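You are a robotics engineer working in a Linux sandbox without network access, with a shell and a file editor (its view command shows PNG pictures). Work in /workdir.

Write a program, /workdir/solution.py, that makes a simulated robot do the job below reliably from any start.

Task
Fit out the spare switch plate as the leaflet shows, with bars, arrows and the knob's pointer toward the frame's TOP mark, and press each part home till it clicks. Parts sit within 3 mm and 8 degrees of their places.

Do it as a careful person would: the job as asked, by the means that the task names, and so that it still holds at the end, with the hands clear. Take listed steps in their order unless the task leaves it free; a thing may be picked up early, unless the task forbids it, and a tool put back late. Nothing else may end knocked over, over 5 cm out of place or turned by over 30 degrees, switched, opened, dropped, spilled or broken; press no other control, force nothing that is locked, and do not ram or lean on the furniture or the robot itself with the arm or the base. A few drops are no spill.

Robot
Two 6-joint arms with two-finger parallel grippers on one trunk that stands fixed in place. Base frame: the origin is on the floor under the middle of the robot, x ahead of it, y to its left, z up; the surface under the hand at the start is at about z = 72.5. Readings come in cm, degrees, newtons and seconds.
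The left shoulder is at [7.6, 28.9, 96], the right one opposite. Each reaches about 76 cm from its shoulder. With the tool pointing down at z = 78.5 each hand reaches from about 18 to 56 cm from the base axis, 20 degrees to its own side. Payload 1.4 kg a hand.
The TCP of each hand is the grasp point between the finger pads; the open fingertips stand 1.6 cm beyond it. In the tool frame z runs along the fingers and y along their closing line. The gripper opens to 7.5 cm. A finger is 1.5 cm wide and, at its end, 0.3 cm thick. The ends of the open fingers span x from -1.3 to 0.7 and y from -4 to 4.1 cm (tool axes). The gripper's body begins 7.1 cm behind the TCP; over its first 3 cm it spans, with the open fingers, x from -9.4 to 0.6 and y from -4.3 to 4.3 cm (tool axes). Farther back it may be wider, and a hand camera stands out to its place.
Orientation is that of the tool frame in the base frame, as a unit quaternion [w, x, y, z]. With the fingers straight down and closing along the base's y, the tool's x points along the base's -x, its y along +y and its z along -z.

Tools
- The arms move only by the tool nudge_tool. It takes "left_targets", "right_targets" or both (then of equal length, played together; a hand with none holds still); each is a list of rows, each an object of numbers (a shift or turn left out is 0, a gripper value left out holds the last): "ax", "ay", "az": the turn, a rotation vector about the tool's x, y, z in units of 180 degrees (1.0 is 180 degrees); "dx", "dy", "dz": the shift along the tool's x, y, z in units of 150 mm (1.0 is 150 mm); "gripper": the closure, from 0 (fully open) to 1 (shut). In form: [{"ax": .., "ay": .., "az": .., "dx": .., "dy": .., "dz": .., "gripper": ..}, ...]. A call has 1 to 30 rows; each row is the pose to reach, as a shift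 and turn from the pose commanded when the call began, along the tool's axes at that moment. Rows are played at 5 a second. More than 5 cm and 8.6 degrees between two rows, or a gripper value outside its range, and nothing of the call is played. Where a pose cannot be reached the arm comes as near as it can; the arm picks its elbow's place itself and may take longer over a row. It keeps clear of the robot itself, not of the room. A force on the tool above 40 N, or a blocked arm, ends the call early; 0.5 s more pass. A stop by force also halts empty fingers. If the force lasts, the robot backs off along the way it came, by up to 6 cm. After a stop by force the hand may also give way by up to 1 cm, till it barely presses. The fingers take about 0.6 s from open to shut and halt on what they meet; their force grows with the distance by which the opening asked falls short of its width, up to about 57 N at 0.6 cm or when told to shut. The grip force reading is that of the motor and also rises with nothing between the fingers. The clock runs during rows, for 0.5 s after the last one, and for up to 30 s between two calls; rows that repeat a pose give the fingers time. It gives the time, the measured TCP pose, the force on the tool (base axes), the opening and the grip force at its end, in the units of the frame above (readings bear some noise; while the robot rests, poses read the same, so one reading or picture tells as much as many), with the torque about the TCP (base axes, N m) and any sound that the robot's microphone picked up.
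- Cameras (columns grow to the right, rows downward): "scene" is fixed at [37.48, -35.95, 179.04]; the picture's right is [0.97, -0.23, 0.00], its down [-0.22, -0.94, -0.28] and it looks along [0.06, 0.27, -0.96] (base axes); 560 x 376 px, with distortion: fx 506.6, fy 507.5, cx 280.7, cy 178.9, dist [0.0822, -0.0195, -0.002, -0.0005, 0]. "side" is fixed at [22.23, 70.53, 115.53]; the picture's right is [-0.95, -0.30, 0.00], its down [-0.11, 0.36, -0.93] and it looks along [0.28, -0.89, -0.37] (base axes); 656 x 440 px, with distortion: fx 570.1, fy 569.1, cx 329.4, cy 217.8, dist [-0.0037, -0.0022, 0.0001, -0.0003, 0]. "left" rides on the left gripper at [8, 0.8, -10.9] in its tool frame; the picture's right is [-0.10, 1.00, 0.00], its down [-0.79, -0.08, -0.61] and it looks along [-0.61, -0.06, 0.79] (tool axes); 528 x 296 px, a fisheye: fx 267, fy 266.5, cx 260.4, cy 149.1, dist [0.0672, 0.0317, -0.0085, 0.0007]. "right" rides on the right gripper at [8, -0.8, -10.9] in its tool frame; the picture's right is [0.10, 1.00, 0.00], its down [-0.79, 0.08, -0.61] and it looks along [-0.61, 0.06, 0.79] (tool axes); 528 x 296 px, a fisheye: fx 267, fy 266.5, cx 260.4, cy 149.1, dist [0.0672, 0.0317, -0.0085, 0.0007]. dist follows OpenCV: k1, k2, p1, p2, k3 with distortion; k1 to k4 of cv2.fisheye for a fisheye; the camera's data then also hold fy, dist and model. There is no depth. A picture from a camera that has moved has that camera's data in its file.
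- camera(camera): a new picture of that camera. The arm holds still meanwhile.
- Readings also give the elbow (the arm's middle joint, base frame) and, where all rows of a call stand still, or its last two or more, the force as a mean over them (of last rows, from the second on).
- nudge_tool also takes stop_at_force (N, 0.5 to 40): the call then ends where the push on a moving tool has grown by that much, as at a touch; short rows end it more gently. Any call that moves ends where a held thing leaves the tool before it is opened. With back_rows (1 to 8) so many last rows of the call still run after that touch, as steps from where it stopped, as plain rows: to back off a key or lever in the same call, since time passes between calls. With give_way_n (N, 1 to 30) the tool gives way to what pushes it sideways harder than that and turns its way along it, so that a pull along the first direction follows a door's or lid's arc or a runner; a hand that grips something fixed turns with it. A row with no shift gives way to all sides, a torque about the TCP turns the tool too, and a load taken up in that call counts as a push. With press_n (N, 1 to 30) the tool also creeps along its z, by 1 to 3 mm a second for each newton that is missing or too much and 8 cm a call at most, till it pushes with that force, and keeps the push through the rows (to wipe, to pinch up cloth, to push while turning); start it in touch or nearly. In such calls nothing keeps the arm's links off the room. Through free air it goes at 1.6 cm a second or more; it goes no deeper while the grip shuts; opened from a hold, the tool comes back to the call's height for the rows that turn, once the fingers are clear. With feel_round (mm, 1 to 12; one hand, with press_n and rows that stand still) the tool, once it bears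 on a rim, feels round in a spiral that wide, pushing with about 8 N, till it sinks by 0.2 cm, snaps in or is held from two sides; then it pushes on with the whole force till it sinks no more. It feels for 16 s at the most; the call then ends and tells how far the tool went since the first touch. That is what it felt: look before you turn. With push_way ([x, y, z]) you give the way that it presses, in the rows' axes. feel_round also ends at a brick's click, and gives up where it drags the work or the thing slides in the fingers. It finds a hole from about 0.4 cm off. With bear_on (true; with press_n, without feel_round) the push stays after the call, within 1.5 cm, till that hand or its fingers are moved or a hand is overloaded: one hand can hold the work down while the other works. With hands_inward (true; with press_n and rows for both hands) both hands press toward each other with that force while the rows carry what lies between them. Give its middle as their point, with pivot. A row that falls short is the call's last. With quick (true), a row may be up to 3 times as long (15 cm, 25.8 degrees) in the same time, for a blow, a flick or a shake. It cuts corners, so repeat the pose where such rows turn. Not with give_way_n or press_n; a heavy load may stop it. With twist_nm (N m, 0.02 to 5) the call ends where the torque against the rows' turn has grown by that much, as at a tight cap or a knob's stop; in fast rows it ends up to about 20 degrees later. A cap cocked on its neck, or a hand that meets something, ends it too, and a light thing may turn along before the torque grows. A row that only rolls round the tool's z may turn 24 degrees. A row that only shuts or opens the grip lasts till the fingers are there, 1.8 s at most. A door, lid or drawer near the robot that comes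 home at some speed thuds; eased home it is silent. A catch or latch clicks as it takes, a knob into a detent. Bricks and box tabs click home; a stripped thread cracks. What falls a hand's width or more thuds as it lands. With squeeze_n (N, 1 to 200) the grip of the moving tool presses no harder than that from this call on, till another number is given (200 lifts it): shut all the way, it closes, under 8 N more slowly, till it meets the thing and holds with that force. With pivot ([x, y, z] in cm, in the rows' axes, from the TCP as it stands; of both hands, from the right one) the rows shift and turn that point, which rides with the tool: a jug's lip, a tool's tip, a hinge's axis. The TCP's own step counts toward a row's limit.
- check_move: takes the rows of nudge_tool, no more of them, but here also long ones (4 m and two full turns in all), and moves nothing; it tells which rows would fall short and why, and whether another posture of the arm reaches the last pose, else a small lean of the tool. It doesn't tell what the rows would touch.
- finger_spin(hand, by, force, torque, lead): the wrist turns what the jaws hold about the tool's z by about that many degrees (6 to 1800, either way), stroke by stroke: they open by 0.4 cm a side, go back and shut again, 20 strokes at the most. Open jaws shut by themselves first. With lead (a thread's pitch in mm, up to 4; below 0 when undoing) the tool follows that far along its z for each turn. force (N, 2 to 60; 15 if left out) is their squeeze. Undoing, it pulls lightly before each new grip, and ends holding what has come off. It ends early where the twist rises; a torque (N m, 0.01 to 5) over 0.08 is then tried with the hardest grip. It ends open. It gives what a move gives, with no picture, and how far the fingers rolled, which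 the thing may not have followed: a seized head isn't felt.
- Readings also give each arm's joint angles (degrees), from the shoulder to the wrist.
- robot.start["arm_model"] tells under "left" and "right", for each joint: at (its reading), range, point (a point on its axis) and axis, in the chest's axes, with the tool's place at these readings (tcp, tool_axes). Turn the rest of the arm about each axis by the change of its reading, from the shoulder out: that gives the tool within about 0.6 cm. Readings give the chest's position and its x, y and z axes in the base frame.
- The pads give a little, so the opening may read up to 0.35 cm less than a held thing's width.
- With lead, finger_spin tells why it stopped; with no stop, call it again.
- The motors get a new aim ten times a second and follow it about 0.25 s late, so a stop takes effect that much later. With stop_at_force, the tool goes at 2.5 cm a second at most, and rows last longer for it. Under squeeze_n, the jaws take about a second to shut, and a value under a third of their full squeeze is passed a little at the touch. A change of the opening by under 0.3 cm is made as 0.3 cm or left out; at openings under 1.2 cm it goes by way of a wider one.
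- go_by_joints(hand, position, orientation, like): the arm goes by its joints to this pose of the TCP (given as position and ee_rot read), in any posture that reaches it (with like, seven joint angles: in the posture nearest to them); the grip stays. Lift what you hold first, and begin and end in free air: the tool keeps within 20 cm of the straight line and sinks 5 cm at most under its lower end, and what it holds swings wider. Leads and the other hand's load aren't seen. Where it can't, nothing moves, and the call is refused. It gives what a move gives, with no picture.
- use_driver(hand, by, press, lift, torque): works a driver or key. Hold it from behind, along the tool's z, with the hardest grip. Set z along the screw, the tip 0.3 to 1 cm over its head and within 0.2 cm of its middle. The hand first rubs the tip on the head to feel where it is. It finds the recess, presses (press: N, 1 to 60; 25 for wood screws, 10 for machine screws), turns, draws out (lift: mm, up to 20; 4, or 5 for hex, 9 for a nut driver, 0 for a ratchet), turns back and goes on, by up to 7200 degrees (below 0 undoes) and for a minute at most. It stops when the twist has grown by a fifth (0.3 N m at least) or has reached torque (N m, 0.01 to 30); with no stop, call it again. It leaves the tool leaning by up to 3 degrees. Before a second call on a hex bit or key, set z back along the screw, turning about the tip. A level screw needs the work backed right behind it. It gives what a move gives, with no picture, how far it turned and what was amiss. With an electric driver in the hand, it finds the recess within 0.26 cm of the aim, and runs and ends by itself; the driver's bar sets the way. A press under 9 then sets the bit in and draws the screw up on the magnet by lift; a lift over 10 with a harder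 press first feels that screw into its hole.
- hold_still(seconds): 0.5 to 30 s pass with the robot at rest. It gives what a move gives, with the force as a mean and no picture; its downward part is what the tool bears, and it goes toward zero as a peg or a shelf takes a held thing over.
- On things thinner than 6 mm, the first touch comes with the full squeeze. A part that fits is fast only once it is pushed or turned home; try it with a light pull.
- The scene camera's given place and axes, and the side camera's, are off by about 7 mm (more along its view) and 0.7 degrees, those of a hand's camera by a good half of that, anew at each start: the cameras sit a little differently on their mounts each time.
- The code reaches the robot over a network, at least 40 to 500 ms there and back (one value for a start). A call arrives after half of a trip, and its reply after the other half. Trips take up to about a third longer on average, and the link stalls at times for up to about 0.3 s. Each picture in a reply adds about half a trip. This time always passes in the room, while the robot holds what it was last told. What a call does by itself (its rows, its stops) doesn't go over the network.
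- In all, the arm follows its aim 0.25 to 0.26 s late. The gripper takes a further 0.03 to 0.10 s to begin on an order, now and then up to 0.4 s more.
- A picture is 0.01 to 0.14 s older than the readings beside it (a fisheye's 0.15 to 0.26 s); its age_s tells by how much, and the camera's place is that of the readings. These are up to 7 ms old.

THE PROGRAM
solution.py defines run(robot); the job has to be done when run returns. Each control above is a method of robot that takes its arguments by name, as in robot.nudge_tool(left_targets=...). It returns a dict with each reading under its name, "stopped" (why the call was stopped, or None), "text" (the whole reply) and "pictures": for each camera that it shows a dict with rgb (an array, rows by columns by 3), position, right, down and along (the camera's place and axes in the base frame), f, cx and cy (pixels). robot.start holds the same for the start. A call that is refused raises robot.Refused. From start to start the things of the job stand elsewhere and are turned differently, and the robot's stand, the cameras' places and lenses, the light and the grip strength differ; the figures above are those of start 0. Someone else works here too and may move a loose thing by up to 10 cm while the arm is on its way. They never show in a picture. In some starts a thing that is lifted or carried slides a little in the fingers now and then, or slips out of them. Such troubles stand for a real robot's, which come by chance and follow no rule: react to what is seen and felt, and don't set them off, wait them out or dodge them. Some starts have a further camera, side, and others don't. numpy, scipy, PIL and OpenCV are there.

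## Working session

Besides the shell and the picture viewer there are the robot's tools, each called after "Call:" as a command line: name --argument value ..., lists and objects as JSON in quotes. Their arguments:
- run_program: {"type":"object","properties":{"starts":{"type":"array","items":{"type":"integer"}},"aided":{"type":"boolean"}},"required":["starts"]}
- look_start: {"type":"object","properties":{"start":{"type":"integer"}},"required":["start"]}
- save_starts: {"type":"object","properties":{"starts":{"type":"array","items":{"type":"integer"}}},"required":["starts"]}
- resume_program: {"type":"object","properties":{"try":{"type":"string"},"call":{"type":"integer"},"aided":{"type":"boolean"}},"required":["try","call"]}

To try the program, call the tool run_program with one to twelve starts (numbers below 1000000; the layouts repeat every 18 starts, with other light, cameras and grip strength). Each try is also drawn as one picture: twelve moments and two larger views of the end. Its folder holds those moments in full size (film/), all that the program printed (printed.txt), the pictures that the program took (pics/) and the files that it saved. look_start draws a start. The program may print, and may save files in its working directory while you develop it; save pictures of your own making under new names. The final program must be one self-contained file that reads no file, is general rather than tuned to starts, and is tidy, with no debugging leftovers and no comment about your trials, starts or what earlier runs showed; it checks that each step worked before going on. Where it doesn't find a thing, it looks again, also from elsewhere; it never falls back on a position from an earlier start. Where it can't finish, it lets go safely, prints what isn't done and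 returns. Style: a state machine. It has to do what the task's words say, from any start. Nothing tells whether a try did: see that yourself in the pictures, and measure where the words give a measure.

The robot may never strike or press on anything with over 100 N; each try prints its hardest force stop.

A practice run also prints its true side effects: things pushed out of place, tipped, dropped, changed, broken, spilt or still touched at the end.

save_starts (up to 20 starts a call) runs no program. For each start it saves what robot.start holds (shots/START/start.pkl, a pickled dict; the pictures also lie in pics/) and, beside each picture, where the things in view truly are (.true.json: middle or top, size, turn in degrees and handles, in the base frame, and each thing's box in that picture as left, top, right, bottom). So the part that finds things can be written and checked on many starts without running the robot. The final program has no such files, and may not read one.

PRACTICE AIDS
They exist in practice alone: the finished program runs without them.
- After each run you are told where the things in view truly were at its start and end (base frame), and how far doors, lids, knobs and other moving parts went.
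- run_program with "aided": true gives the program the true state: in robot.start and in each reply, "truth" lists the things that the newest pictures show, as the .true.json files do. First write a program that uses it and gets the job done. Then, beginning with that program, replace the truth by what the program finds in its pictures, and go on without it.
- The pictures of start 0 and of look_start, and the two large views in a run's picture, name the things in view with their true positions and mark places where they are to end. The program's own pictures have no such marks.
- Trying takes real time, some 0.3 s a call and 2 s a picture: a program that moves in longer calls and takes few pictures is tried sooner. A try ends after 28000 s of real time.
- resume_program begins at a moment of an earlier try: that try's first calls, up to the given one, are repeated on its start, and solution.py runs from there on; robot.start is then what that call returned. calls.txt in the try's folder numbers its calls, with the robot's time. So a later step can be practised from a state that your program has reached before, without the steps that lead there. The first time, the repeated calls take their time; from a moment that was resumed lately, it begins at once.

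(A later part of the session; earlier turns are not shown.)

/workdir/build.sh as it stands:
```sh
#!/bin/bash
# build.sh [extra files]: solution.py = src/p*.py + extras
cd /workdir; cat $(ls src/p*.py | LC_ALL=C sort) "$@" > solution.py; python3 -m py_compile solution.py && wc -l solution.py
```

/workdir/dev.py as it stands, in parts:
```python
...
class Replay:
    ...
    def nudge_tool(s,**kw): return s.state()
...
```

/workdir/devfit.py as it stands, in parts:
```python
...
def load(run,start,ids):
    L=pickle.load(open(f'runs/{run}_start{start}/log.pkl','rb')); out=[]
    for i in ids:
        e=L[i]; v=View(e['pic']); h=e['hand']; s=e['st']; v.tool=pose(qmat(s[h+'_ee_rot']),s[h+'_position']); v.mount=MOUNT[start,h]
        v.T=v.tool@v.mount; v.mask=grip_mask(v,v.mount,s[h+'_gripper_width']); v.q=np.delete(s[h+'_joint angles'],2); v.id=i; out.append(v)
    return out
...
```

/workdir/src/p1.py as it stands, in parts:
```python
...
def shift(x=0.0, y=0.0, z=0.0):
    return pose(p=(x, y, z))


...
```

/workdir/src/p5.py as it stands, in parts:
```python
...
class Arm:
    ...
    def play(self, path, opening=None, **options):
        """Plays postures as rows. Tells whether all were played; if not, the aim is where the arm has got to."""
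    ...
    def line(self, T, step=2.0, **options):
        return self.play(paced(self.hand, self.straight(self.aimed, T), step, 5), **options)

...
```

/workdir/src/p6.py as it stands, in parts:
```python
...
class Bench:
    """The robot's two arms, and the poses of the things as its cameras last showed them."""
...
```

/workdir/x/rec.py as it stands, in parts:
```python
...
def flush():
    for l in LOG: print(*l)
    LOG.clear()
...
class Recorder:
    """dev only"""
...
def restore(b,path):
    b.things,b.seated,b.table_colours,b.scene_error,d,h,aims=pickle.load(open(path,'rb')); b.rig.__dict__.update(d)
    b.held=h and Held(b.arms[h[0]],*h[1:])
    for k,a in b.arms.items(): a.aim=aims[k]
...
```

```bash
cd /workdir; cut -c1-200 runs/010_start0/printed.txt | grep -v '^watch\|^right_\|^chest' | head -80
```

```text
TRY 0 part off [-0.04  0.06  2.82 -0.09  0.23 -0.01]
   felt err [ 0.12  0.1   0.31 -0.02 -0.5  -0.66] lag [-0.05  1.41  3.18 -5.16  0.45  0.6 ] F [-1.5, -2.6, 10.7] w 4.39 None t 157.6
{"left joints allow a turn about the tool's z of": [60.0, -180.0], 'the left tool went since the first touch': [-0.04, 0.04, -0.01]}
t: 157.6
left_position: [47.98, 7.21, 78.03]
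left_ee_rot: [0.016, 0.71, 0.704, -0.005]
left_contact_force: [-1.5, -2.6, 10.7]
left_mean force: [-2.3, -0.38, 8.98]
left_ft_torque: [0.17, -0.12, 0.12]
left_gripper_width: 4.39
left_grip_force: 57.0
left_joint angles: [32.6, 60.6, 0.0, 58.8, 59.0, 89.1, -57.9]
left_elbow: [27.01, 16.51, 108.99]
left joints allow a turn about the tool's z of: [60.0, -180.0]
the left tool went since the first touch: [-0.04, 0.04, -0.01]
part off [ 0.05 -0.02  0.48 -0.31 -0.17 -0.78]
   rest err [ 0.04  0.    0.47 -0.31 -0.17 -0.78] lag [ 0.    0.01  0.01 -0.02  0.    0.  ] F [-2.5, -2.6, 9.5] w 4.39 None t 159.0
   up err [ 0.04  0.07 -2.51 -0.62  0.15  0.2 ] lag [0. 0. 0. 0. 0. 0.] F [-8.4, 3.1, 1.4] w 4.39 None t 160.1
TRY 1 part off [ 0.09  0.02  1.71 -0.84  0.44 -0.02]
   felt err [ 0.17  0.05  0.35 -1.   -0.21 -0.35] lag [-0.07  0.4   2.39 -3.43  0.21  0.25] F [3.4, -7.5, 10.5] w 4.39 None t 182.6
{"left joints allow a turn about the tool's z of": [60.0, -180.0], 'the left tool went since the first touch': [-0.02, -0.01, -0.03]}
part off [ 0.06 -0.02  0.51 -1.11  0.1  -0.25]
   rest err [ 0.06  0.06  0.48 -0.94  0.1  -0.25] lag [-0.04  0.1  -0.1   0.08  0.14 -0.04] F [-2.4, -4.3, 11.3] w 4.39 None t 183.9
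   up err [ 0.04  0.05 -2.71 -0.53  0.5   0.06] lag [0. 0. 0. 0. 0. 0.] F [2.5, -3.3, -0.5] w 4.39 None t 185.1
TRY 2 part off [ 0.11  0.03  1.98 -0.47  0.16  0.13]
   felt err [ 0.3   0.22  0.33 -1.38  0.9  -0.01] lag [ 0.66  1.62  0.61 -2.06 -1.16  0.81] F [-10.2, -2.5, 10.6] w 4.39 None t 208.0
{"left joints allow a turn about the tool's z of": [50.0, -180.0], 'the left tool went since the first touch': [0.02, 0.02, 0.04]}
part off [ 0.03  0.26  0.54 -1.32  1.45 -0.2 ]
   rest err [ 0.12  0.33  0.55 -1.32  1.45 -0.2 ] lag [-0.    0.03 -0.09  0.06  0.   -0.  ] F [-7.5, -2.8, 10.1] w 4.39 None t 209.4
   up err [ 0.08  0.26 -2.6  -0.99  0.96 -0.05] lag [0. 0. 0. 0. 0. 0.] F [4.0, -7.7, 2.5] w 4.39 None t 210.5
TRY 3 part off [ 0.32  0.11  2.53  0.34  0.41 -0.1 ]
   felt err [ 0.48  0.17  2.02  0.4  -4.15  0.19] lag [-0.68 -3.81  8.64 -8.61  2.55 -0.89] F [-6.1, 1.4, 10.7] w 4.39 None t 240.0
{"left joints allow a turn about the tool's z of": [60.0, -180.0], 'the left tool went since the first touch': [0.05, 0.04, -0.12]}
part off [ 0.74  0.07  2.29  0.38 -4.4   0.09]
   rest err [ 0.47  0.03  2.29  0.38 -4.4   0.09] lag [-0.01  0.01 -0.04  0.03  0.   -0.01] F [-4.5, -0.1, 10.7] w 4.39 None t 241.4
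   up err [ 0.55  0.08 -0.85 -0.89 -0.56 -0.36] lag [ 0.56  0.53  0.82 -2.3  -0.45  0.92] F [-3.1, 0.9, 4.3] w 4.39 None t 242.3
TRY 4 part off [ 0.67 -0.2   2.32  0.36 -0.42 -0.31]
   felt err [ 0.61 -0.22  2.14  1.01 -1.23 -1.13] lag [-0.38 -0.51  1.52 -1.34  0.98  0.45] F [-6.5, 5.0, 9.6] w 4.39 None t 263.1
{"left joints allow a turn about the tool's z of": [60.0, -180.0], 'the left tool went since the first touch': [-0.1, 0.01, -0.05]}
part off [ 0.61 -0.2   2.25  0.67 -0.91 -0.85]
   rest err [ 0.61 -0.13  2.27  0.67 -0.91 -0.61] lag [ 0.16 -0.01 -0.02  0.03 -0.   -0.08] F [0.0, -0.4, 9.0] w 4.39 None t 264.4
   up err [ 0.54  0.   -1.01  0.18 -0.91 -0.03] lag [ 0.13  1.24  0.02 -1.93  0.64  0.17] F [8.5, -5.5, 5.7] w 4.39 None t 265.4
TRY 5 part off [-0.01 -0.41  1.9  -1.67  0.22  0.44]
   felt err [ 0.18 -0.18  0.17 -1.51 -0.6   0.92] lag [ 0.05  1.06  2.07 -3.73  0.58 -0.43] F [0.6, -1.1, 10.3] w 4.39 None t 292.1
{"left joints allow a turn about the tool's z of": [60.0, -180.0], 'the left tool went since the first touch': [0.02, -0.02, -0.01]}
part off [-0.01 -0.08  0.47 -1.07  0.29  0.76]
   rest err [ 0.02 -0.02  0.47 -1.07  0.29  0.76] lag [ 0.01  0.02 -0.05  0.02 -0.    0.01] F [-0.1, -1.7, 8.7] w 4.39 None t 293.5
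   up err [-0.15 -0.1  -2.24 -0.51  0.7  -0.06] lag [ 0.07  1.84  1.62 -3.15 -0.8   0.13] F [3.8, -2.2, 0.4] w 4.39 None t 294.6
TRY 6 part off [-0.12  0.43  2.43  0.05 -0.4   0.66]
   felt err [-0.12  0.7   2.31 -1.4  -3.96  0.43] lag [ 0.03 -4.54  8.76 -8.    0.7   0.29] F [2.1, -5.6, 11.0] w 4.39 None t 323.3
{"left joints allow a turn about the tool's z of": [60.0, -180.0], 'the left tool went since the first touch': [0.04, 0.14, 0.15]}
part off [ 0.14  0.46  2.49 -1.51 -4.12  0.55]
   rest err [-0.11  0.56  2.48 -1.51 -4.12  0.55] lag [ 0.01 -0.01  0.03 -0.03 -0.    0.01] F [-0.7, -2.6, 11.1] w 4.39 None t 324.6
   up err [ 0.12  0.35 -1.05  0.82  0.18 -0.05] lag [ 0.21  1.28  0.15 -0.83  0.6   0.25] F [-6.5, 2.1, 7.5] w 4.39 None t 325.6
TRY 7 part off [ 0.16  0.5   2.38  0.37 -0.68 -0.13]
   felt err [0.43 0.67 2.36 0.11 1.04 0.21] lag [ 0.79  2.27 -4.34  3.4  -1.12  0.47] F [-4.3, 0.4, 9.7] w 4.39 None t 346.3
{"left joints allow a turn about the tool's z of": [50.0, -180.0], 'the left tool went since the first touch': [0.22, 0.14, 0.07]}
part off [ 0.27  0.59  2.43 -0.09  1.17  0.33]
   rest err [ 0.34  0.6   2.44 -0.09  1.17  0.33] lag [ 0.   -0.01 -0.01  0.02  0.    0.  ] F [-4.4, -0.5, 10.5] w 4.39 None t 347.6
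   up err [ 0.19  0.45 -0.95  0.73  0.35  0.14] lag [ 0.43  1.37 -0.27 -0.4   0.44  0.27] F [-7.7, 2.7, 6.4] w 4.39 None t 348.6
```

```bash
cd /workdir; cat > x/e6.py <<'EOF'
def run(robot):
    robot=Recorder(robot); out=[]
    try:
        b=Bench(robot); restore(b,'/workdir/runs/009_start0/state_hover.pkl'); arm=b.held.arm
        arm.line(shift(z=3)@arm.aimed); q0=arm.aim.copy()
        ramp=np.r_[np.arange(0,1.21,.1),np.arange(1.1,-1.21,-.1),np.arange(-1.1,.61,.1)]
        for j in range(6):
            arm.play(q0+arm.SHAKE)
            for a in ramp:
                arm.play([q0+a*np.eye(6)[j]]); out.append((j,a,arm.q-q0,np.array(arm.reply['left_position']),np.array(arm.reply['left_joint angles']),np.array(arm.reply['left_contact_force'])))
        pickle.dump((q0,out),open('ramp.pkl','wb'))
    finally: flush()
EOF
./build.sh x/rec.py x/e6.py
```

```text
1376 solution.py
```

Call:
resume_program --try "009_start0" --call 63

```text
start 0: the program ran to its end; ended at 406 s after 337 calls; force stops 0; side effects: regulator module is still touched; picture: runs/011_start0/film.png
truly, at the start (base frame, cm): socket module middle [68.8, -11.0, 74.1], turned -146.0 degrees; fan regulator middle [50.2, 25.3, 74.5], turned 58.0 degrees; blank module middle [50.5, -18.2, 73.5], turned 106.0 degrees; blue switch module middle [31.9, -9.7, 73.5], turned 118.0 degrees; blue barred rocker middle [61.3, -34.3, 74.6], turned -75.0 degrees; yellow switch module middle [59.7, -16.2, 73.5], turned -145.0 degrees; yellow barred rocker middle [58.6, -24.2, 74.6], turned -75.0 degrees; red switch module middle [37.7, -25.4, 73.5], turned -12.0 degrees; red barred rocker middle [59.9, -29.3, 74.6], turned -75.0 degrees; regulator knob middle [39.6, -0.6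, 73.2], turned -130.0 degrees; socket guard middle [47.3, -36.2, 73.6], turned -168.0 degrees; plate cover middle [63.3, 7.1, 75.7], turned -81.0 degrees; cover rest middle [63.3, 7.1, 73.9], turned -81.0 degrees; cream towel middle [61.4, -58.7, 74.3], its own corners [[50.8, -63.3, 73.0], [60.0, -66.4, 73.0], [73.3, -70.0, 72.9], [52.8, -59.1, 78.2]], 32% lying open
truly, at the end (base frame, cm): socket module middle [68.8, -11.0, 74.1], turned -146.0 degrees; fan regulator middle [47.9, 7.7, 82.2], turned -90.0 degrees; blank module middle [50.5, -18.2, 73.5], turned 106.0 degrees; blue switch module middle [31.9, -9.7, 73.5], turned 118.0 degrees; blue barred rocker middle [61.3, -34.3, 74.6], turned -75.0 degrees; yellow switch module middle [59.7, -16.2, 73.5], turned -145.0 degrees; yellow barred rocker middle [58.6, -24.2, 74.6], turned -75.0 degrees; red switch module middle [37.7, -25.4, 73.5], turned -12.0 degrees; red barred rocker middle [59.9, -29.3, 74.6], turned -75.0 degrees; regulator knob middle [39.6, -0.6, 73.2], turned -130.0 degrees; socket guard middle [47.3, -36.2, 73.6], turned -168.0 degrees; plate cover middle [63.3, 7.1, 75.7], turned -81.0 degrees; cover rest middle [63.3, 7.1, 73.9], turned -81.0 degrees; switch plate leaflet middle [86.1, -6.1, 85.8], turned -82.0 degrees; rocker board middle [59.9, -29.3, 73.5], turned -75.0 degrees
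```

```bash
cd /workdir; cat > pr.py <<'EOF'
import pickle,sys,numpy as np
import cv2
q0,out=pickle.load(open(sys.argv[1],'rb'))
im=np.full((800,1200,3),255,np.uint8)
for j in range(6):
    rows=[o for o in out if o[0]==j]; a=np.array([o[1] for o in rows]); q=np.array([o[2] for o in rows]); p=np.array([o[3] for o in rows])
    ox,oy=200+400*(j%3),200+400*(j//3)
    cv2.line(im,(ox-190,oy),(ox+190,oy),(200,200,200)); cv2.line(im,(ox,oy-190),(ox,oy+190),(200,200,200)); cv2.line(im,(ox-180,oy+180),(ox+180,oy-180),(220,220,220))
    for k in range(6):
        pts=np.c_[ox+a*150,oy-q[:,k]*150].astype(np.int32); cv2.polylines(im,[pts],False,(0,0,255) if k==j else (200,170,170),1)
        if k==j:
            for u in pts: cv2.circle(im,tuple(u),2,(0,0,160),-1)
    d=np.linalg.norm(np.diff(p,axis=0),axis=1); print(j,np.round(d*100).astype(int))
cv2.imwrite('v/ramp.png',im)
EOF
python3 pr.py runs/011_start0/ramp.pkl
```

```text
0 [12  2  6 29  8 25 14 13  1  9 13  6  3 12  4  8 21  6 19  2 10  8  0 21
  9 11  2 17 14  5 15 13 27 17  0 17  5 16 10  5 23  4 13  4 24  9  7 12
 14  5  9  8 12 14]
1 [ 2  1 27 14  8 11  0 18 11  2 15  0  0  2 25  8  9 19 30  5  3  1  8 15
 12 18 28 13 24 11  4 17  7  8 33  3 13  9 11 16 38  7 12 32  8 16 10 18
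  2 10 34  8  6 10]
2 [ 9  6  1 21  2 20  5 14  4 11  2 21  9 26 23  0 10  4  0 32 17 26  4 26
  0 31  1 24  4 28 19  7 19  3 17  3  1  1 18 16  3 18  1 16  8  2 28  9
  1 24  2 23 35 11]
3 [ 1 14  5 35 10 14  3  9  9 16  3  0  0  0  0 17 24  1  0 11 20 26  1 15
  4  0 23  4 32  8  0 24  0 15  1 23  2  4 38  0 16 17 10 13 19 12 32  6
  1  1 24 16  2  0]
4 [ 6  1  9  1  0  0 25 12  9  1  6  0  2  2  0  0  5  0  2  0  8  5 20  9
  1  0  0 22  9  1  1  7 17 38 11  1  0 10  4  1  0 11 11  4 10  6  0 17
  0  1 16  2 21  9]
5 [ 4 10 14  6  1  9  9  0  0 23  7  7  1  0  0 21 12  0  5 12  1  0  0 16
 18  1  5  7  1  7 15 12  1  0  6  0  1  0  0  0  0  5  1  0  1  0 32 23
  8  0 10  9  7  2]
```

View /workdir/v/ramp.png

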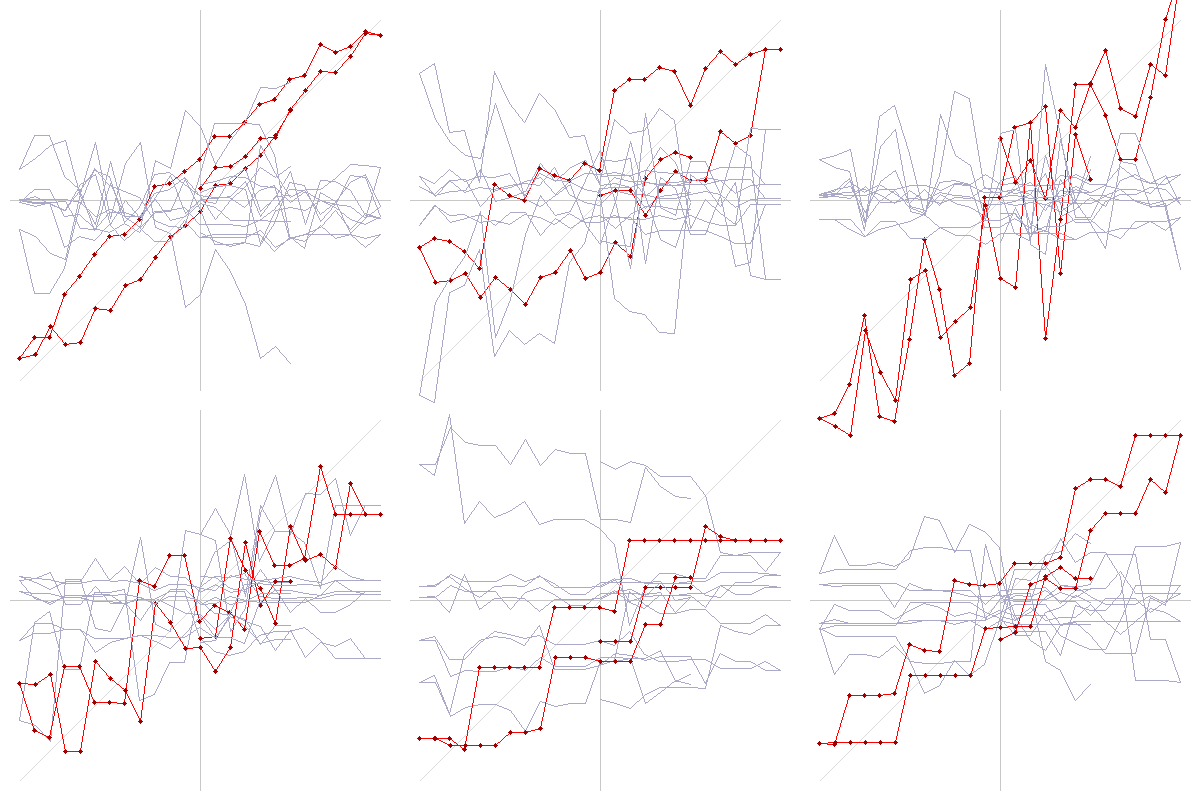

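```bash
cd /workdir; python3 - <<'EOF'
import pickle,numpy as np
np.set_printoptions(precision=2,suppress=True,linewidth=200)
q0,out=pickle.load(open('runs/011_start0/ramp.pkl','rb'))
for j in (2,5):
    rows=[o for o in out if o[0]==j][:38]
    for o in rows: print(j,'%5.1f'%o[1],o[3]-rows[0][3],np.delete(o[4]-rows[0][4],2),o[5])
EOF
sed -n 1,12p runs/011_start0/calls.txt; tail -3 runs/011_start0/calls.txt
```

```text
2   0.0 [0. 0. 0.] [0. 0. 0. 0. 0. 0.] [ 0.7  0.  -0.9]
2   0.1 [ 0.01 -0.03  0.08] [ 0.   0.1 -0.2  0.1  0.   0. ] [-2.5  0.9 -0.6]
2   0.2 [ 0.02 -0.06  0.03] [ 0.   0.  -0.1  0.   0.   0. ] [ 2.  -2.2 -0.5]
2   0.3 [ 0.01 -0.06  0.03] [ 0.   0.  -0.1  0.   0.   0. ] [ 1.8 -1.6  0. ]
2   0.4 [-0.11  0.11  0.02] [ 0.   0.1 -0.1  0.3  0.  -0.1] [-0.7  0.8 -0.3]
2   0.5 [-0.1   0.09  0.03] [ 0.   0.  -0.1  0.3  0.  -0.1] [ 2.2 -1.4 -0.7]
2   0.6 [-0.19  0.12 -0.15] [ 0.   0.   0.6 -0.1  0.  -0.1] [ 3.6 -1.5 -0.5]
2   0.7 [-0.21  0.13 -0.2 ] [ 0.  -0.1  0.8 -0.3  0.  -0.1] [ 4.1 -2.7 -0.7]
2   0.8 [-0.25  0.26 -0.16] [-0.1  0.1  0.2  0.4 -0.1 -0.1] [-11.2   5.9  -1.3]
2   0.9 [-0.25  0.22 -0.17] [-0.1  0.1  0.4  0.3  0.  -0.1] [ 1.  -1.8  0. ]
2   1.0 [-0.29  0.21 -0.27] [ 0.   0.1  0.6  0.2  0.  -0.1] [ 2.2 -2.1 -0.3]
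2   1.1 [-0.28  0.2  -0.28] [ 0.   0.1  0.6  0.1  0.  -0.1] [ 2.  -1.6 -0.6]
2   1.2 [-0.35  0.32 -0.44] [-0.1 -0.1  1.4 -0.4  0.  -0.1] [10.2 -6.9 -2.2]
2   1.1 [-0.39  0.29 -0.36] [ 0.   0.   1.   0.   0.  -0.1] [-1.1  0.5 -1.5]
2   1.0 [-0.31  0.16 -0.15] [ 0.1  0.   0.4  0.3  0.  -0.1] [-10.3   7.   -2.4]
2   0.9 [-0.22  0.11  0.06] [ 0.   0.   0.1  0.5  0.  -0.1] [-1.9  1.9 -1. ]
2   0.8 [-0.22  0.11  0.06] [ 0.   0.   0.1  0.5  0.  -0.1] [-1.8  1.3 -0.2]
2   0.7 [-0.19  0.11 -0.04] [ 0.  -0.1  0.3  0.2  0.  -0.1] [-5.9  4.2 -1.2]
2   0.6 [-0.18  0.09 -0.01] [ 0.  -0.1  0.3  0.1  0.  -0.1] [-1.3  0.8 -0.2]
2   0.5 [-0.18  0.09 -0.01] [ 0.  -0.1  0.3  0.1  0.  -0.1] [-0.8  1.3 -0.7]
2   0.4 [-0.05  0.    0.27] [ 0.   0.  -0.5  0.6  0.  -0.1] [-3.9  3.8 -1.4]
2   0.3 [-0.02 -0.15  0.35] [ 0.2  0.2 -1.2  1.   0.   0. ] [-10.3   6.9   0.1]
2   0.2 [-0.03 -0.05  0.11] [ 0.1 -0.1  0.1 -0.1  0.  -0.1] [ 5.9 -2.7 -0.6]
2   0.1 [-0.05 -0.04  0.08] [ 0.1 -0.1  0.1  0.   0.  -0.1] [ 1.6 -1.6 -0.3]
2  -0.0 [ 0.02 -0.12  0.32] [ 0.1 -0.1 -0.5  0.4  0.  -0.1] [-2.2  1.6 -1. ]
2  -0.1 [ 0.02 -0.12  0.32] [ 0.1 -0.1 -0.5  0.4  0.  -0.1] [-1.6  1.  -0.7]
2  -0.2 [ 0.2  -0.2   0.56] [ 0.1  0.  -1.3  0.8  0.  -0.1] [-4.3  1.7 -0.5]
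2  -0.3 [ 0.21 -0.2   0.57] [ 0.1  0.  -1.3  0.8  0.  -0.1] [-1.9  2.4 -0.4]
2  -0.4 [ 0.19 -0.17  0.33] [ 0.1  0.  -0.7  0.1  0.  -0.1] [-9.6  5.6 -1.2]
2  -0.5 [ 0.19 -0.19  0.36] [ 0.1 -0.1 -0.7  0.1  0.  -0.1] [-1.4  0.7 -0.4]
2  -0.6 [ 0.31 -0.22  0.61] [ 0.  -0.1 -1.2  0.4  0.  -0.1] [-1.9  1.  -0.8]
2  -0.7 [ 0.35 -0.34  0.75] [ 0.1  0.2 -2.   0.9  0.  -0.1] [-9.8  6.2 -0.6]
2  -0.8 [ 0.4  -0.32  0.79] [ 0.1  0.1 -2.   0.9  0.  -0.1] [-2.8  1.4 -0.6]
2  -0.9 [ 0.44 -0.33  0.6 ] [ 0.1  0.  -1.4  0.2  0.  -0.1] [ 4.7 -3.4  0. ]
2  -1.0 [ 0.43 -0.32  0.57] [ 0.1  0.  -1.4  0.2  0.  -0.1] [ 0.  -1.1  0. ]
2  -1.1 [ 0.51 -0.36  0.72] [ 0.   0.1 -1.8  0.4  0.  -0.1] [-2.9  0.4 -0.8]
2  -1.2 [ 0.5  -0.37  0.75] [ 0.1  0.  -1.9  0.5  0.  -0.1] [-3.   1.5 -1.4]
2  -1.1 [ 0.51 -0.37  0.75] [ 0.1  0.  -1.9  0.5  0.  -0.1] [-2.1  1.2 -1.4]
5   0.0 [0. 0. 0.] [0. 0. 0. 0. 0. 0.] [-0.5 -1.  -0.8]
5   0.1 [ 0.02  0.03 -0.01] [0. 0. 0. 0. 0. 0.] [ 0.3 -0.4 -0.6]
5   0.2 [ 0.11  0.01 -0.04] [ 0.  -0.1  0.1 -0.3  0.  -0.3] [11.4 -6.8 -0.3]
5   0.3 [ 0.08  0.04 -0.17] [-0.1  0.   0.3 -0.4  0.  -0.3] [ 2.4 -1.5 -0.9]
5   0.4 [ 0.03  0.01 -0.17] [ 0.   0.   0.3 -0.3  0.  -0.3] [-0.6  1.1 -0.9]
5   0.5 [ 0.03  0.01 -0.16] [ 0.  -0.1  0.3 -0.3  0.  -0.3] [-0.1  0.2 -0.4]
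5   0.6 [ 0.07 -0.06 -0.11] [ 0.1 -0.1  0.3 -0.4  0.  -0.7] [ 9.2 -6.  -1.3]
5   0.7 [ 0.08  0.01 -0.16] [ 0.  -0.1  0.3 -0.4  0.  -0.7] [ 0.9 -2.3  0.6]
5   0.8 [ 0.08  0.01 -0.16] [ 0.  -0.1  0.3 -0.4  0.  -0.7] [ 1.7 -0.3 -0.5]
5   0.9 [ 0.08  0.01 -0.16] [ 0.  -0.1  0.3 -0.4  0.  -0.7] [ 1.2 -0.8 -0.7]
5   1.0 [ 0.15 -0.09  0.04] [ 0.1  0.  -0.2  0.   0.  -0.9] [-9.4  6.7 -1.3]
5   1.1 [ 0.2  -0.06  0.08] [ 0.  -0.1 -0.2  0.   0.  -0.9] [-2.3  1.4 -0.2]
5   1.2 [0.18 0.   0.11] [ 0.  -0.1 -0.2  0.1 -0.1 -1.2] [-0.4  0.8 -1.1]
5   1.1 [0.18 0.   0.1 ] [ 0.  -0.1 -0.2  0.1 -0.1 -1.2] [-0.2  0.8 -0.8]
5   1.0 [0.18 0.   0.1 ] [ 0.  -0.1 -0.2  0.1 -0.1 -1.2] [-0.1  0.6 -0.8]
5   0.9 [0.18 0.   0.1 ] [ 0.  -0.1 -0.2  0.1 -0.1 -1.2] [-0.9  0.2  0.3]
5   0.8 [ 0.09  0.16 -0.01] [-0.2 -0.2  0.2  0.  -0.1 -1. ] [-10.    6.   -0.8]
5   0.7 [0.07 0.09 0.08] [-0.1 -0.3  0.2 -0.1 -0.1 -0.9] [-1.6  0.6 -0.7]
5   0.6 [0.07 0.09 0.08] [-0.1 -0.3  0.2 -0.1 -0.1 -0.9] [-1.4  1.2 -0.3]
5   0.5 [0.05 0.04 0.08] [ 0.  -0.3  0.2 -0.1 -0.1 -0.9] [-1.1  0.4 -0.8]
5   0.4 [ 0.07  0.03 -0.04] [ 0.  -0.3  0.4 -0.4  0.  -0.6] [ 1.5 -1.3 -0.8]
5   0.3 [ 0.07  0.03 -0.05] [ 0.  -0.3  0.4 -0.4  0.  -0.6] [ 0.7 -0.9  0.2]
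5   0.2 [ 0.07  0.03 -0.05] [ 0.  -0.3  0.4 -0.4  0.  -0.6] [ 1.4 -0.6 -0.3]
5   0.1 [ 0.07  0.03 -0.05] [ 0.  -0.3  0.4 -0.4  0.  -0.6] [ 1.2 -1.3  0.1]
5  -0.0 [-0.01  0.08  0.08] [-0.1 -0.2  0.   0.2 -0.1 -0.2] [-3.6  1.7 -1.4]
5  -0.1 [0.06 0.01 0.23] [ 0.  -0.2 -0.3  0.3 -0.1 -0.2] [-3.9  2.3 -0.9]
5  -0.2 [0.07 0.01 0.24] [ 0.  -0.2 -0.3  0.3 -0.1 -0.2] [-2.   2.3 -0.8]
5  -0.3 [0.11 0.   0.21] [ 0.  -0.2 -0.2  0.1 -0.1 -0.2] [ 0.5 -0.3 -0.3]
5  -0.4 [0.06 0.03 0.24] [-0.1 -0.2 -0.3  0.3 -0.1  0.1] [-2.3  0.9 -0.6]
5  -0.5 [0.07 0.03 0.24] [-0.1 -0.2 -0.3  0.3 -0.1  0.1] [-2.8  0.9 -0.2]
5  -0.6 [0.11 0.04 0.18] [-0.1 -0.2 -0.2  0.1 -0.1  0.1] [-2.6  1.6 -0.6]
5  -0.7 [ 0.01 -0.07  0.18] [ 0.1 -0.2 -0.2  0.1 -0.1  0.4] [-6.8  4.7 -0.8]
5  -0.8 [0.08 0.03 0.17] [-0.1 -0.2 -0.2  0.1 -0.1  0.4] [-1.1  1.   0.3]
5  -0.9 [0.08 0.03 0.16] [-0.1 -0.2 -0.2  0.1 -0.1  0.4] [-0.9  0.6  0.6]
5  -1.0 [0.08 0.03 0.16] [-0.1 -0.2 -0.2  0.1 -0.1  0.4] [-1.6  0.3  0. ]
5  -1.1 [0.03 0.05 0.19] [-0.1 -0.2 -0.3  0.2 -0.1  0.8] [-2.5  1.1 -0.9]
5  -1.2 [0.03 0.05 0.19] [-0.1 -0.2 -0.3  0.2 -0.1  0.8] [-2.5  1.3 -1.1]
5  -1.1 [0.04 0.05 0.19] [-0.1 -0.2 -0.3  0.2 -0.1  0.8] [-1.3  0.8 -0.4]
1 1.4 s nudge_tool
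2 1.4 s camera
3 3.3 s nudge_tool
4 3.3 s camera
5 4.9 s nudge_tool
6 5.0 s camera
7 9.4 s nudge_tool
8 10.8 s nudge_tool
9 10.8 s camera
10 12.6 s nudge_tool
11 12.7 s camera
12 14.3 s nudge_tool
398 405.0 s nudge_tool
399 405.7 s nudge_tool
400 406.5 s nudge_tool
```

```bash
cd /workdir; cat > x/e6.py <<'EOF'
def run(robot):
    try:
        def step(tag,n=1,**row):
            r=robot.nudge_tool(left_targets=[row]*n); p=np.array(r['left_position']); a=np.array(r['left_joint angles'])
            if not hasattr(step,'p'): step.p,step.a=p,a
            print(tag,p-step.p,np.delete(a-step.a,2),np.array(r['left_contact_force']),np.array(r['left_ee_rot'])*1000)
        step('up',3,dz=-.1); 
        for k in range(4): step('zero')
        for axis in ('dx','dy','dz'):
            for k in range(12): step(axis+'+ %d'%(k+1),**{axis:.04/15})
            step('zero'); step('zero')
            for k in range(12): step(axis+'- %d'%(11-k),3,**{axis:-.04/15})
        for k in range(10): step('az+ %d'%(k+1),3,az=.1/180)
    finally: flush()
EOF
./build.sh x/rec.py x/e6.py
```

```text
1378 solution.py
```

Call:
resume_program --try "009_start0" --call 63

```text
start 0: the program ran to its end; ended at 223 s after 93 calls; force stops 0; side effects: regulator module is still touched; picture: runs/012_start0/film.png
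truly, at the start (base frame, cm): socket module middle [68.8, -11.0, 74.1], turned -146.0 degrees; fan regulator middle [50.2, 25.3, 74.5], turned 58.0 degrees; blank module middle [50.5, -18.2, 73.5], turned 106.0 degrees; blue switch module middle [31.9, -9.7, 73.5], turned 118.0 degrees; blue barred rocker middle [61.3, -34.3, 74.6], turned -75.0 degrees; yellow switch module middle [59.7, -16.2, 73.5], turned -145.0 degrees; yellow barred rocker middle [58.6, -24.2, 74.6], turned -75.0 degrees; red switch module middle [37.7, -25.4, 73.5], turned -12.0 degrees; red barred rocker middle [59.9, -29.3, 74.6], turned -75.0 degrees; regulator knob middle [39.6, -0.6, 73.2], turned -130.0 degrees; socket guard middle [47.3, -36.2, 73.6], turned -168.0 degrees; plate cover middle [63.3, 7.1, 75.7], turned -81.0 degrees; cover rest middle [63.3, 7.1, 73.9], turned -81.0 degrees; cream towel middle [61.4, -58.7, 74.3], its own corners [[50.8, -63.3, 73.0], [60.0, -66.4, 73.0], [73.3, -70.0, 72.9], [52.8, -59.1, 78.2]], 32% lying open
truly, at the end (base frame, cm): socket module middle [68.8, -11.0, 74.1], turned -146.0 degrees; fan regulator middle [47.9, 7.9, 80.3], turned -91.0 degrees; blank module middle [50.5, -18.2, 73.5], turned 106.0 degrees; blue switch module middle [31.9, -9.7, 73.5], turned 118.0 degrees; blue barred rocker middle [61.3, -34.3, 74.6], turned -75.0 degrees; yellow switch module middle [59.7, -16.2, 73.5], turned -145.0 degrees; yellow barred rocker middle [58.6, -24.2, 74.6], turned -75.0 degrees; red switch module middle [37.7, -25.4, 73.5], turned -12.0 degrees; red barred rocker middle [59.9, -29.3, 74.6], turned -75.0 degrees; regulator knob middle [39.6, -0.6, 73.2], turned -130.0 degrees; socket guard middle [47.3, -36.2, 73.6], turned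 -168.0 degrees; plate cover middle [63.3, 7.1, 75.7], turned -81.0 degrees; cover rest middle [63.3, 7.1, 73.9], turned -81.0 degrees; rocker board middle [59.9, -29.3, 73.5], turned -75.0 degrees; switch plate leaflet middle [86.1, -6.1, 85.8], turned -82.0 degrees
 1.6 -1.4 -1.1] [  8. 708. 706. -10.]
dz+ 11 [ 0.23 -0.03  0.01] [-0.1  0.1 -0.3 -0.2 -0.1 -0.1] [ 1.4 -1.1 -0.5] [  8. 708. 707.  -9.]
dz+ 12 [0.25 0.01 0.02] [-0.2  0.1 -0.3 -0.2 -0.1 -0.2] [ 1.7 -1.2 -0.2] [  8. 708. 707.  -9.]
zero [0.25 0.01 0.02] [-0.2  0.1 -0.3 -0.2 -0.1 -0.1] [ 2.6 -1.2 -0.5] [  8. 708. 707.  -9.]
zero [0.25 0.01 0.02] [-0.2  0.1 -0.3 -0.2 -0.1 -0.1] [ 1.9 -1.   0.2] [  8. 708. 707.  -9.]
dz- 11 [0.25 0.01 0.02] [-0.2  0.1 -0.3 -0.2 -0.1 -0.1] [ 1.7 -1.3 -0.3] [  8. 708. 707.  -9.]
dz- 10 [ 0.19 -0.01  0.01] [-0.1  0.1 -0.2 -0.2 -0.1 -0.1] [ 2.6 -2.  -0.8] [  8. 708. 706. -10.]
dz- 9 [ 0.19 -0.01  0.01] [-0.1  0.1 -0.2 -0.2 -0.1 -0.1] [ 3.9 -0.8 -1. ] [  8. 708. 706. -10.]
dz- 8 [ 0.19 -0.01  0.01] [-0.1  0.1 -0.2 -0.2 -0.1 -0.1] [ 2.1 -1.9  0.3] [  8. 708. 706. -10.]
dz- 7 [0.16 0.01 0.02] [-0.1  0.1 -0.2 -0.1 -0.1 -0.1] [ 0.7  0.2 -0.8] [  6. 708. 706. -10.]
dz- 6 [0.16 0.   0.02] [-0.1  0.1 -0.2 -0.1 -0.1 -0.1] [ 0.6 -1.3 -1.2] [  6. 708. 706. -10.]
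dz- 5 [0.16 0.   0.03] [-0.1  0.1 -0.2 -0.1 -0.1 -0.1] [ 0.4 -1.2 -1.8] [  7. 708. 707.  -9.]
dz- 4 [0.13 0.01 0.08] [-0.1  0.  -0.2  0.  -0.1 -0.1] [ 1.4 -1.3 -1.4] [  6. 708. 706. -10.]
dz- 3 [0.13 0.   0.08] [-0.1  0.  -0.2  0.  -0.1 -0.1] [ 1.9 -0.7 -0.8] [  6. 708. 706. -10.]
dz- 2 [0.13 0.   0.08] [-0.1  0.  -0.2  0.  -0.1 -0.1] [ 1.  -0.9 -1.3] [  6. 708. 706. -10.]
dz- 1 [0.12 0.   0.1 ] [-0.1  0.  -0.2  0.  -0.1 -0.1] [ 2.3 -0.5 -1.1] [  6. 708. 706. -10.]
dz- 0 [0.12 0.   0.11] [-0.1  0.  -0.2  0.  -0.1 -0.1] [ 1.6 -1.1 -1.5] [  6. 708. 706. -10.]
az+ 1 [0.12 0.03 0.17] [-0.1 -0.1 -0.1  0.1 -0.1 -0.1] [-1.   0.7 -1.4] [  6. 708. 706. -10.]
az+ 2 [0.12 0.04 0.24] [-0.1 -0.2 -0.1  0.1 -0.1 -0.1] [ 1.2  0.5 -1.1] [  8. 708. 706. -10.]
az+ 3 [0.12 0.04 0.25] [-0.1 -0.2 -0.1  0.1 -0.1 -0.1] [ 2.2 -1.6 -0.8] [  8. 708. 706. -10.]
az+ 4 [0.2  0.06 0.41] [-0.2 -0.2 -0.6  0.5  0.  -0.4] [-6.8  4.2  0. ] [  7. 708. 706.  -9.]
az+ 5 [0.21 0.02 0.42] [-0.1 -0.2 -0.5  0.5  0.  -0.3] [-0.3  0.3 -0.8] [  8. 709. 705. -10.]
az+ 6 [0.21 0.01 0.42] [-0.1 -0.2 -0.6  0.5  0.  -0.3] [ 0.5  0.2 -0.8] [  8. 709. 705. -10.]
az+ 7 [0.21 0.01 0.43] [-0.1 -0.2 -0.6  0.5  0.  -0.3] [ 0.5 -0.2 -0.6] [  8. 709. 705.  -9.]
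az+ 8 [ 0.21 -0.03  0.41] [-0.1 -0.3 -0.5  0.4  0.  -0.6] [ 2.5 -2.3 -1.6] [  8. 711. 703.  -9.]
az+ 9 [0.22 0.   0.4 ] [-0.1 -0.3 -0.4  0.4  0.  -0.6] [ 2.  -2.4 -0.4] [  8. 711. 703.  -9.]
az+ 10 [0.21 0.   0.4 ] [-0.1 -0.3 -0.4  0.4  0.  -0.6] [ 2.6 -1.9 -0.4] [  8. 711. 703.  -9.]
```

```bash
cd /workdir; head -75 runs/012_start0/printed.txt
```

```text
up [0. 0. 0.] [0. 0. 0. 0. 0. 0.] [ 0.5 -0.7 -1.5] [  4. 708. 706. -11.]
zero [0.   0.   0.01] [0. 0. 0. 0. 0. 0.] [-0.2  1.  -1.3] [  4. 708. 706. -11.]
zero [ 0.   -0.01  0.01] [0. 0. 0. 0. 0. 0.] [ 0.   0.  -0.9] [  5. 708. 706. -10.]
zero [ 0.   -0.01  0.02] [0. 0. 0. 0. 0. 0.] [ 0.4 -1.1 -1.4] [  5. 708. 706. -10.]
zero [ 0.   -0.01  0.02] [0. 0. 0. 0. 0. 0.] [ 0.3 -1.5 -2.1] [  5. 708. 706. -10.]
dx+ 1 [0.03 0.01 0.11] [-0.1  0.  -0.2  0.1  0.   0. ] [-1.   0.9 -1. ] [  5. 708. 706. -10.]
dx+ 2 [0.08 0.01 0.23] [-0.1 -0.1 -0.2  0.1  0.   0. ] [ 3.  -1.9  0.2] [  7. 708. 706.  -9.]
dx+ 3 [0.1  0.06 0.22] [-0.1 -0.1 -0.2  0.2  0.  -0.1] [ 0.6 -0.3 -0.7] [  6. 707. 707. -10.]
dx+ 4 [0.15 0.05 0.23] [-0.2 -0.2 -0.2  0.2  0.  -0.1] [ 2.2 -0.8 -0.7] [  7. 707. 707.  -9.]
dx+ 5 [0.1  0.09 0.34] [-0.2 -0.5  0.2  0.   0.  -0.1] [ 2.7 -1.7 -1.1] [  7. 707. 707. -10.]
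dx+ 6 [0.13 0.17 0.31] [-0.3 -0.5  0.2  0.   0.  -0.2] [ 2.  -1.6 -0.8] [  7. 708. 706.  -9.]
dx+ 7 [0.09 0.18 0.36] [-0.3 -0.7  0.5 -0.1  0.  -0.2] [ 5.4 -3.7 -0.9] [  7. 708. 706. -10.]
dx+ 8 [0.08 0.19 0.34] [-0.3 -0.7  0.5 -0.1  0.  -0.2] [ 2.7 -1.5 -1.4] [  7. 708. 706.  -9.]
dx+ 9 [0.   0.29 0.39] [-0.3 -1.   1.1 -0.3  0.  -0.3] [ 1.6 -2.2  1.3] [  7. 708. 706.  -9.]
dx+ 10 [0.01 0.31 0.4 ] [-0.3 -1.   1.1 -0.3  0.  -0.3] [ 2.4 -1.8 -0.4] [  7. 708. 706.  -9.]
dx+ 11 [0.01 0.31 0.4 ] [-0.3 -1.   1.1 -0.3  0.  -0.3] [ 2.  -1.4 -0.1] [  7. 708. 706.  -9.]
dx+ 12 [0.05 0.35 0.37] [-0.4 -1.   1.1 -0.3  0.  -0.3] [ 3.6 -3.8  0.2] [  7. 707. 707.  -9.]
zero [0.03 0.33 0.38] [-0.4 -1.   1.1 -0.3  0.  -0.3] [ 2.1 -2.3 -0.8] [  7. 708. 706.  -9.]
zero [0.03 0.33 0.38] [-0.4 -1.   1.1 -0.3  0.  -0.3] [ 1.6 -2.1 -1.6] [  7. 708. 706.  -9.]
dx- 11 [0.03 0.33 0.38] [-0.4 -1.   1.1 -0.3  0.  -0.3] [ 2.5 -2.  -0.7] [  7. 707. 707.  -9.]
dx- 10 [0.   0.31 0.38] [-0.3 -1.   1.1 -0.3  0.  -0.3] [-0.6  0.8 -0.7] [  7. 708. 706.  -9.]
dx- 9 [0.01 0.31 0.39] [-0.3 -1.   1.1 -0.3  0.  -0.3] [-0.1  0.3 -1.4] [  7. 708. 706.  -9.]
dx- 8 [0.14 0.21 0.6 ] [-0.3 -1.   0.6 -0.1  0.  -0.3] [-1.9  0.2  0.2] [  9. 708. 707.  -9.]
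dx- 7 [0.1  0.2  0.62] [-0.3 -1.   0.6  0.   0.  -0.3] [-1.1  0.5 -1.6] [  9. 708. 707.  -9.]
dx- 6 [0.1  0.2  0.62] [-0.3 -1.   0.6  0.   0.  -0.3] [-1.1  1.2 -1.7] [  9. 708. 707.  -9.]
dx- 5 [0.1  0.19 0.62] [-0.3 -1.   0.6  0.   0.  -0.3] [-0.6  1.2 -1.4] [  9. 708. 706.  -9.]
dx- 4 [0.21 0.11 0.72] [-0.3 -1.   0.3  0.   0.  -0.3] [-2.5  1.3 -0.2] [ 11. 708. 706.  -9.]
dx- 3 [0.26 0.07 0.76] [-0.3 -1.   0.   0.1  0.  -0.3] [-2.5  1.7  0. ] [ 12. 708. 706.  -8.]
dx- 2 [0.25 0.04 0.76] [-0.2 -1.   0.   0.1  0.  -0.3] [-1.4  0.4 -0.4] [ 12. 708. 706.  -9.]
dx- 1 [0.25 0.02 0.76] [-0.2 -1.   0.   0.1  0.  -0.3] [-1.5  0.6 -0.2] [ 12. 708. 706.  -8.]
dx- 0 [0.37 0.09 0.79] [-0.4 -0.8 -0.4  0.2 -0.1 -0.2] [ 6.1 -4.  -0.7] [ 13. 707. 707.  -9.]
dy+ 1 [0.29 0.02 0.76] [-0.2 -0.7 -0.5  0.4 -0.1 -0.2] [-3.3  0.9 -1.3] [ 12. 708. 706.  -9.]
dy+ 2 [0.3  0.02 0.76] [-0.2 -0.7 -0.5  0.3 -0.1 -0.2] [-2.4  1.3 -0.6] [ 12. 708. 706.  -9.]
dy+ 3 [ 0.38 -0.04  0.77] [-0.3 -0.5 -0.9  0.5 -0.1 -0.2] [-3.1  1.8 -0.5] [ 12. 708. 706.  -9.]
dy+ 4 [ 0.38 -0.04  0.77] [-0.3 -0.5 -0.9  0.5 -0.1 -0.2] [-2.2  2.1 -0.4] [ 12. 708. 706.  -9.]
dy+ 5 [ 0.49 -0.14  0.8 ] [-0.2 -0.1 -1.7  0.9 -0.1 -0.2] [-1.5  1.2 -0.6] [ 12. 708. 706.  -9.]
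dy+ 6 [ 0.49 -0.14  0.81] [-0.2 -0.1 -1.7  0.9 -0.1 -0.2] [-1.6  1.3 -1.1] [ 12. 708. 706.  -9.]
dy+ 7 [ 0.54 -0.09  0.8 ] [-0.3 -0.1 -1.7  0.9 -0.1 -0.2] [-1.4  0.6 -0.7] [ 13. 707. 707.  -8.]
dy+ 8 [ 0.54 -0.09  0.8 ] [-0.3 -0.1 -1.7  0.9 -0.1 -0.2] [-0.8  0.4  0.1] [ 13. 707. 707.  -8.]
dy+ 9 [ 0.53 -0.09  0.79] [-0.3  0.1 -2.1  1.1 -0.1 -0.2] [-3.5  2.8 -0.7] [ 11. 707. 707.  -9.]
dy+ 10 [ 0.59 -0.13  0.79] [-0.3  0.4 -2.5  1.4 -0.1 -0.2] [-2.9  1.7 -1. ] [ 12. 707. 707.  -9.]
dy+ 11 [ 0.6  -0.13  0.8 ] [-0.3  0.4 -2.5  1.3 -0.1 -0.2] [-3.   1.7 -1.2] [ 12. 707. 707.  -9.]
dy+ 12 [ 0.64 -0.09  0.8 ] [-0.3  0.5 -2.8  1.5 -0.1 -0.2] [-3.2  2.1 -0.1] [ 12. 707. 707.  -9.]
zero [ 0.64 -0.09  0.8 ] [-0.3  0.5 -2.8  1.5 -0.1 -0.2] [-3.4  1.7 -0.3] [ 12. 707. 707.  -9.]
zero [ 0.65 -0.09  0.8 ] [-0.3  0.5 -2.8  1.5 -0.1 -0.2] [-3.3  1.5  0. ] [ 12. 707. 707.  -9.]
dy- 11 [ 0.64 -0.12  0.81] [-0.3  0.5 -2.8  1.5 -0.1 -0.2] [-0.2 -0.1 -0.7] [ 12. 707. 707.  -9.]
dy- 10 [ 0.64 -0.12  0.81] [-0.3  0.5 -2.8  1.5 -0.1 -0.2] [ 0.1 -0.2 -0.6] [ 12. 707. 707.  -9.]
dy- 9 [ 0.64 -0.12  0.81] [-0.3  0.5 -2.8  1.5 -0.1 -0.2] [ 0.4 -0.4  1. ] [ 12. 707. 707.  -9.]
dy- 8 [ 0.64 -0.12  0.8 ] [-0.3  0.5 -2.8  1.5 -0.1 -0.2] [ 0.6 -1.  -0.7] [ 12. 707. 707.  -9.]
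dy- 7 [ 0.55 -0.11  0.65] [-0.3  0.5 -2.5  1.4 -0.1 -0.2] [ 1.4 -0.8 -0.8] [ 10. 708. 706.  -9.]
dy- 6 [0.36 0.06 0.36] [-0.3  0.5 -1.7  1.  -0.1 -0.2] [ 0.8 -0.9 -0.6] [  7. 707. 707.  -9.]
dy- 5 [0.35 0.01 0.34] [-0.2  0.5 -1.6  0.9 -0.1 -0.2] [ 2.6 -1.5 -0.5] [  8. 708. 706. -10.]
dy- 4 [0.35 0.01 0.34] [-0.2  0.5 -1.6  0.9 -0.1 -0.2] [ 2.9 -1.4  0. ] [  8. 708. 706. -10.]
dy- 3 [0.35 0.01 0.34] [-0.2  0.5 -1.6  0.9 -0.1 -0.2] [ 1.9 -2.  -1.1] [  8. 708. 706. -10.]
dy- 2 [0.25 0.   0.36] [-0.2  0.2 -1.2  0.8 -0.1 -0.2] [ 3.4 -1.3 -1.2] [  6. 708. 706. -10.]
dy- 1 [0.25 0.   0.36] [-0.2  0.2 -1.2  0.8 -0.1 -0.2] [ 1.8 -1.6 -0.8] [  6. 708. 706. -10.]
dy- 0 [ 0.26 -0.01  0.32] [-0.2  0.2 -1.2  0.7 -0.1 -0.2] [ 2.5 -1.4  0.3] [  8. 708. 706. -10.]
dz+ 1 [ 0.25 -0.01  0.32] [-0.2  0.2 -1.2  0.7 -0.1 -0.2] [ 2.3 -2.1 -0.7] [  8. 708. 706. -10.]
dz+ 2 [ 0.25 -0.01  0.32] [-0.2  0.2 -1.2  0.7 -0.1 -0.2] [ 3.6 -2.  -1. ] [  8. 708. 706. -10.]
dz+ 3 [ 0.27 -0.04  0.27] [-0.2  0.2 -1.   0.5 -0.1 -0.2] [ 3.3 -2.1 -0.7] [  8. 708. 706. -10.]
dz+ 4 [ 0.27 -0.04  0.27] [-0.2  0.2 -1.   0.5 -0.1 -0.2] [ 2.5 -0.8  0.2] [  8. 708. 706. -10.]
dz+ 5 [ 0.27 -0.04  0.27] [-0.2  0.2 -1.   0.5 -0.1 -0.2] [ 2.  -2.1 -0.9] [  8. 708. 706. -10.]
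dz+ 6 [ 0.27 -0.04  0.27] [-0.2  0.2 -1.   0.5 -0.1 -0.2] [ 1.4 -1.7 -0.9] [  8. 708. 706. -10.]
dz+ 7 [0.16 0.   0.13] [-0.1  0.1 -0.4  0.1 -0.1 -0.1] [ 3.9 -2.4 -1.6] [  7. 708. 707.  -9.]
dz+ 8 [0.18 0.02 0.13] [-0.2  0.1 -0.5  0.1 -0.1 -0.1] [-0.7  0.7 -1.2] [  7. 708. 707.  -9.]
dz+ 9 [0.18 0.01 0.13] [-0.2  0.1 -0.5  0.1 -0.1 -0.1] [-0.4  0.6 -0.8] [  7. 708. 707.  -9.]
dz+ 10 [ 0.21 -0.01  0.03] [-0.1  0.1 -0.3 -0.2 -0.1 -0.1] [ 1.6 -1.4 -1.1] [  8. 708. 706. -10.]
dz+ 11 [ 0.23 -0.03  0.01] [-0.1  0.1 -0.3 -0.2 -0.1 -0.1] [ 1.4 -1.1 -0.5] [  8. 708. 707.  -9.]
dz+ 12 [0.25 0.01 0.02] [-0.2  0.1 -0.3 -0.2 -0.1 -0.2] [ 1.7 -1.2 -0.2] [  8. 708. 707.  -9.]
zero [0.25 0.01 0.02] [-0.2  0.1 -0.3 -0.2 -0.1 -0.1] [ 2.6 -1.2 -0.5] [  8. 708. 707.  -9.]
zero [0.25 0.01 0.02] [-0.2  0.1 -0.3 -0.2 -0.1 -0.1] [ 1.9 -1.   0.2] [  8. 708. 707.  -9.]
dz- 11 [0.25 0.01 0.02] [-0.2  0.1 -0.3 -0.2 -0.1 -0.1] [ 1.7 -1.3 -0.3] [  8. 708. 707.  -9.]
dz- 10 [ 0.19 -0.01  0.01] [-0.1  0.1 -0.2 -0.2 -0.1 -0.1] [ 2.6 -2.  -0.8] [  8. 708. 706. -10.]
dz- 9 [ 0.19 -0.01  0.01] [-0.1  0.1 -0.2 -0.2 -0.1 -0.1] [ 3.9 -0.8 -1. ] [  8. 708. 706. -10.]
dz- 8 [ 0.19 -0.01  0.01] [-0.1  0.1 -0.2 -0.2 -0.1 -0.1] [ 2.1 -1.9  0.3] [  8. 708. 706. -10.]
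```

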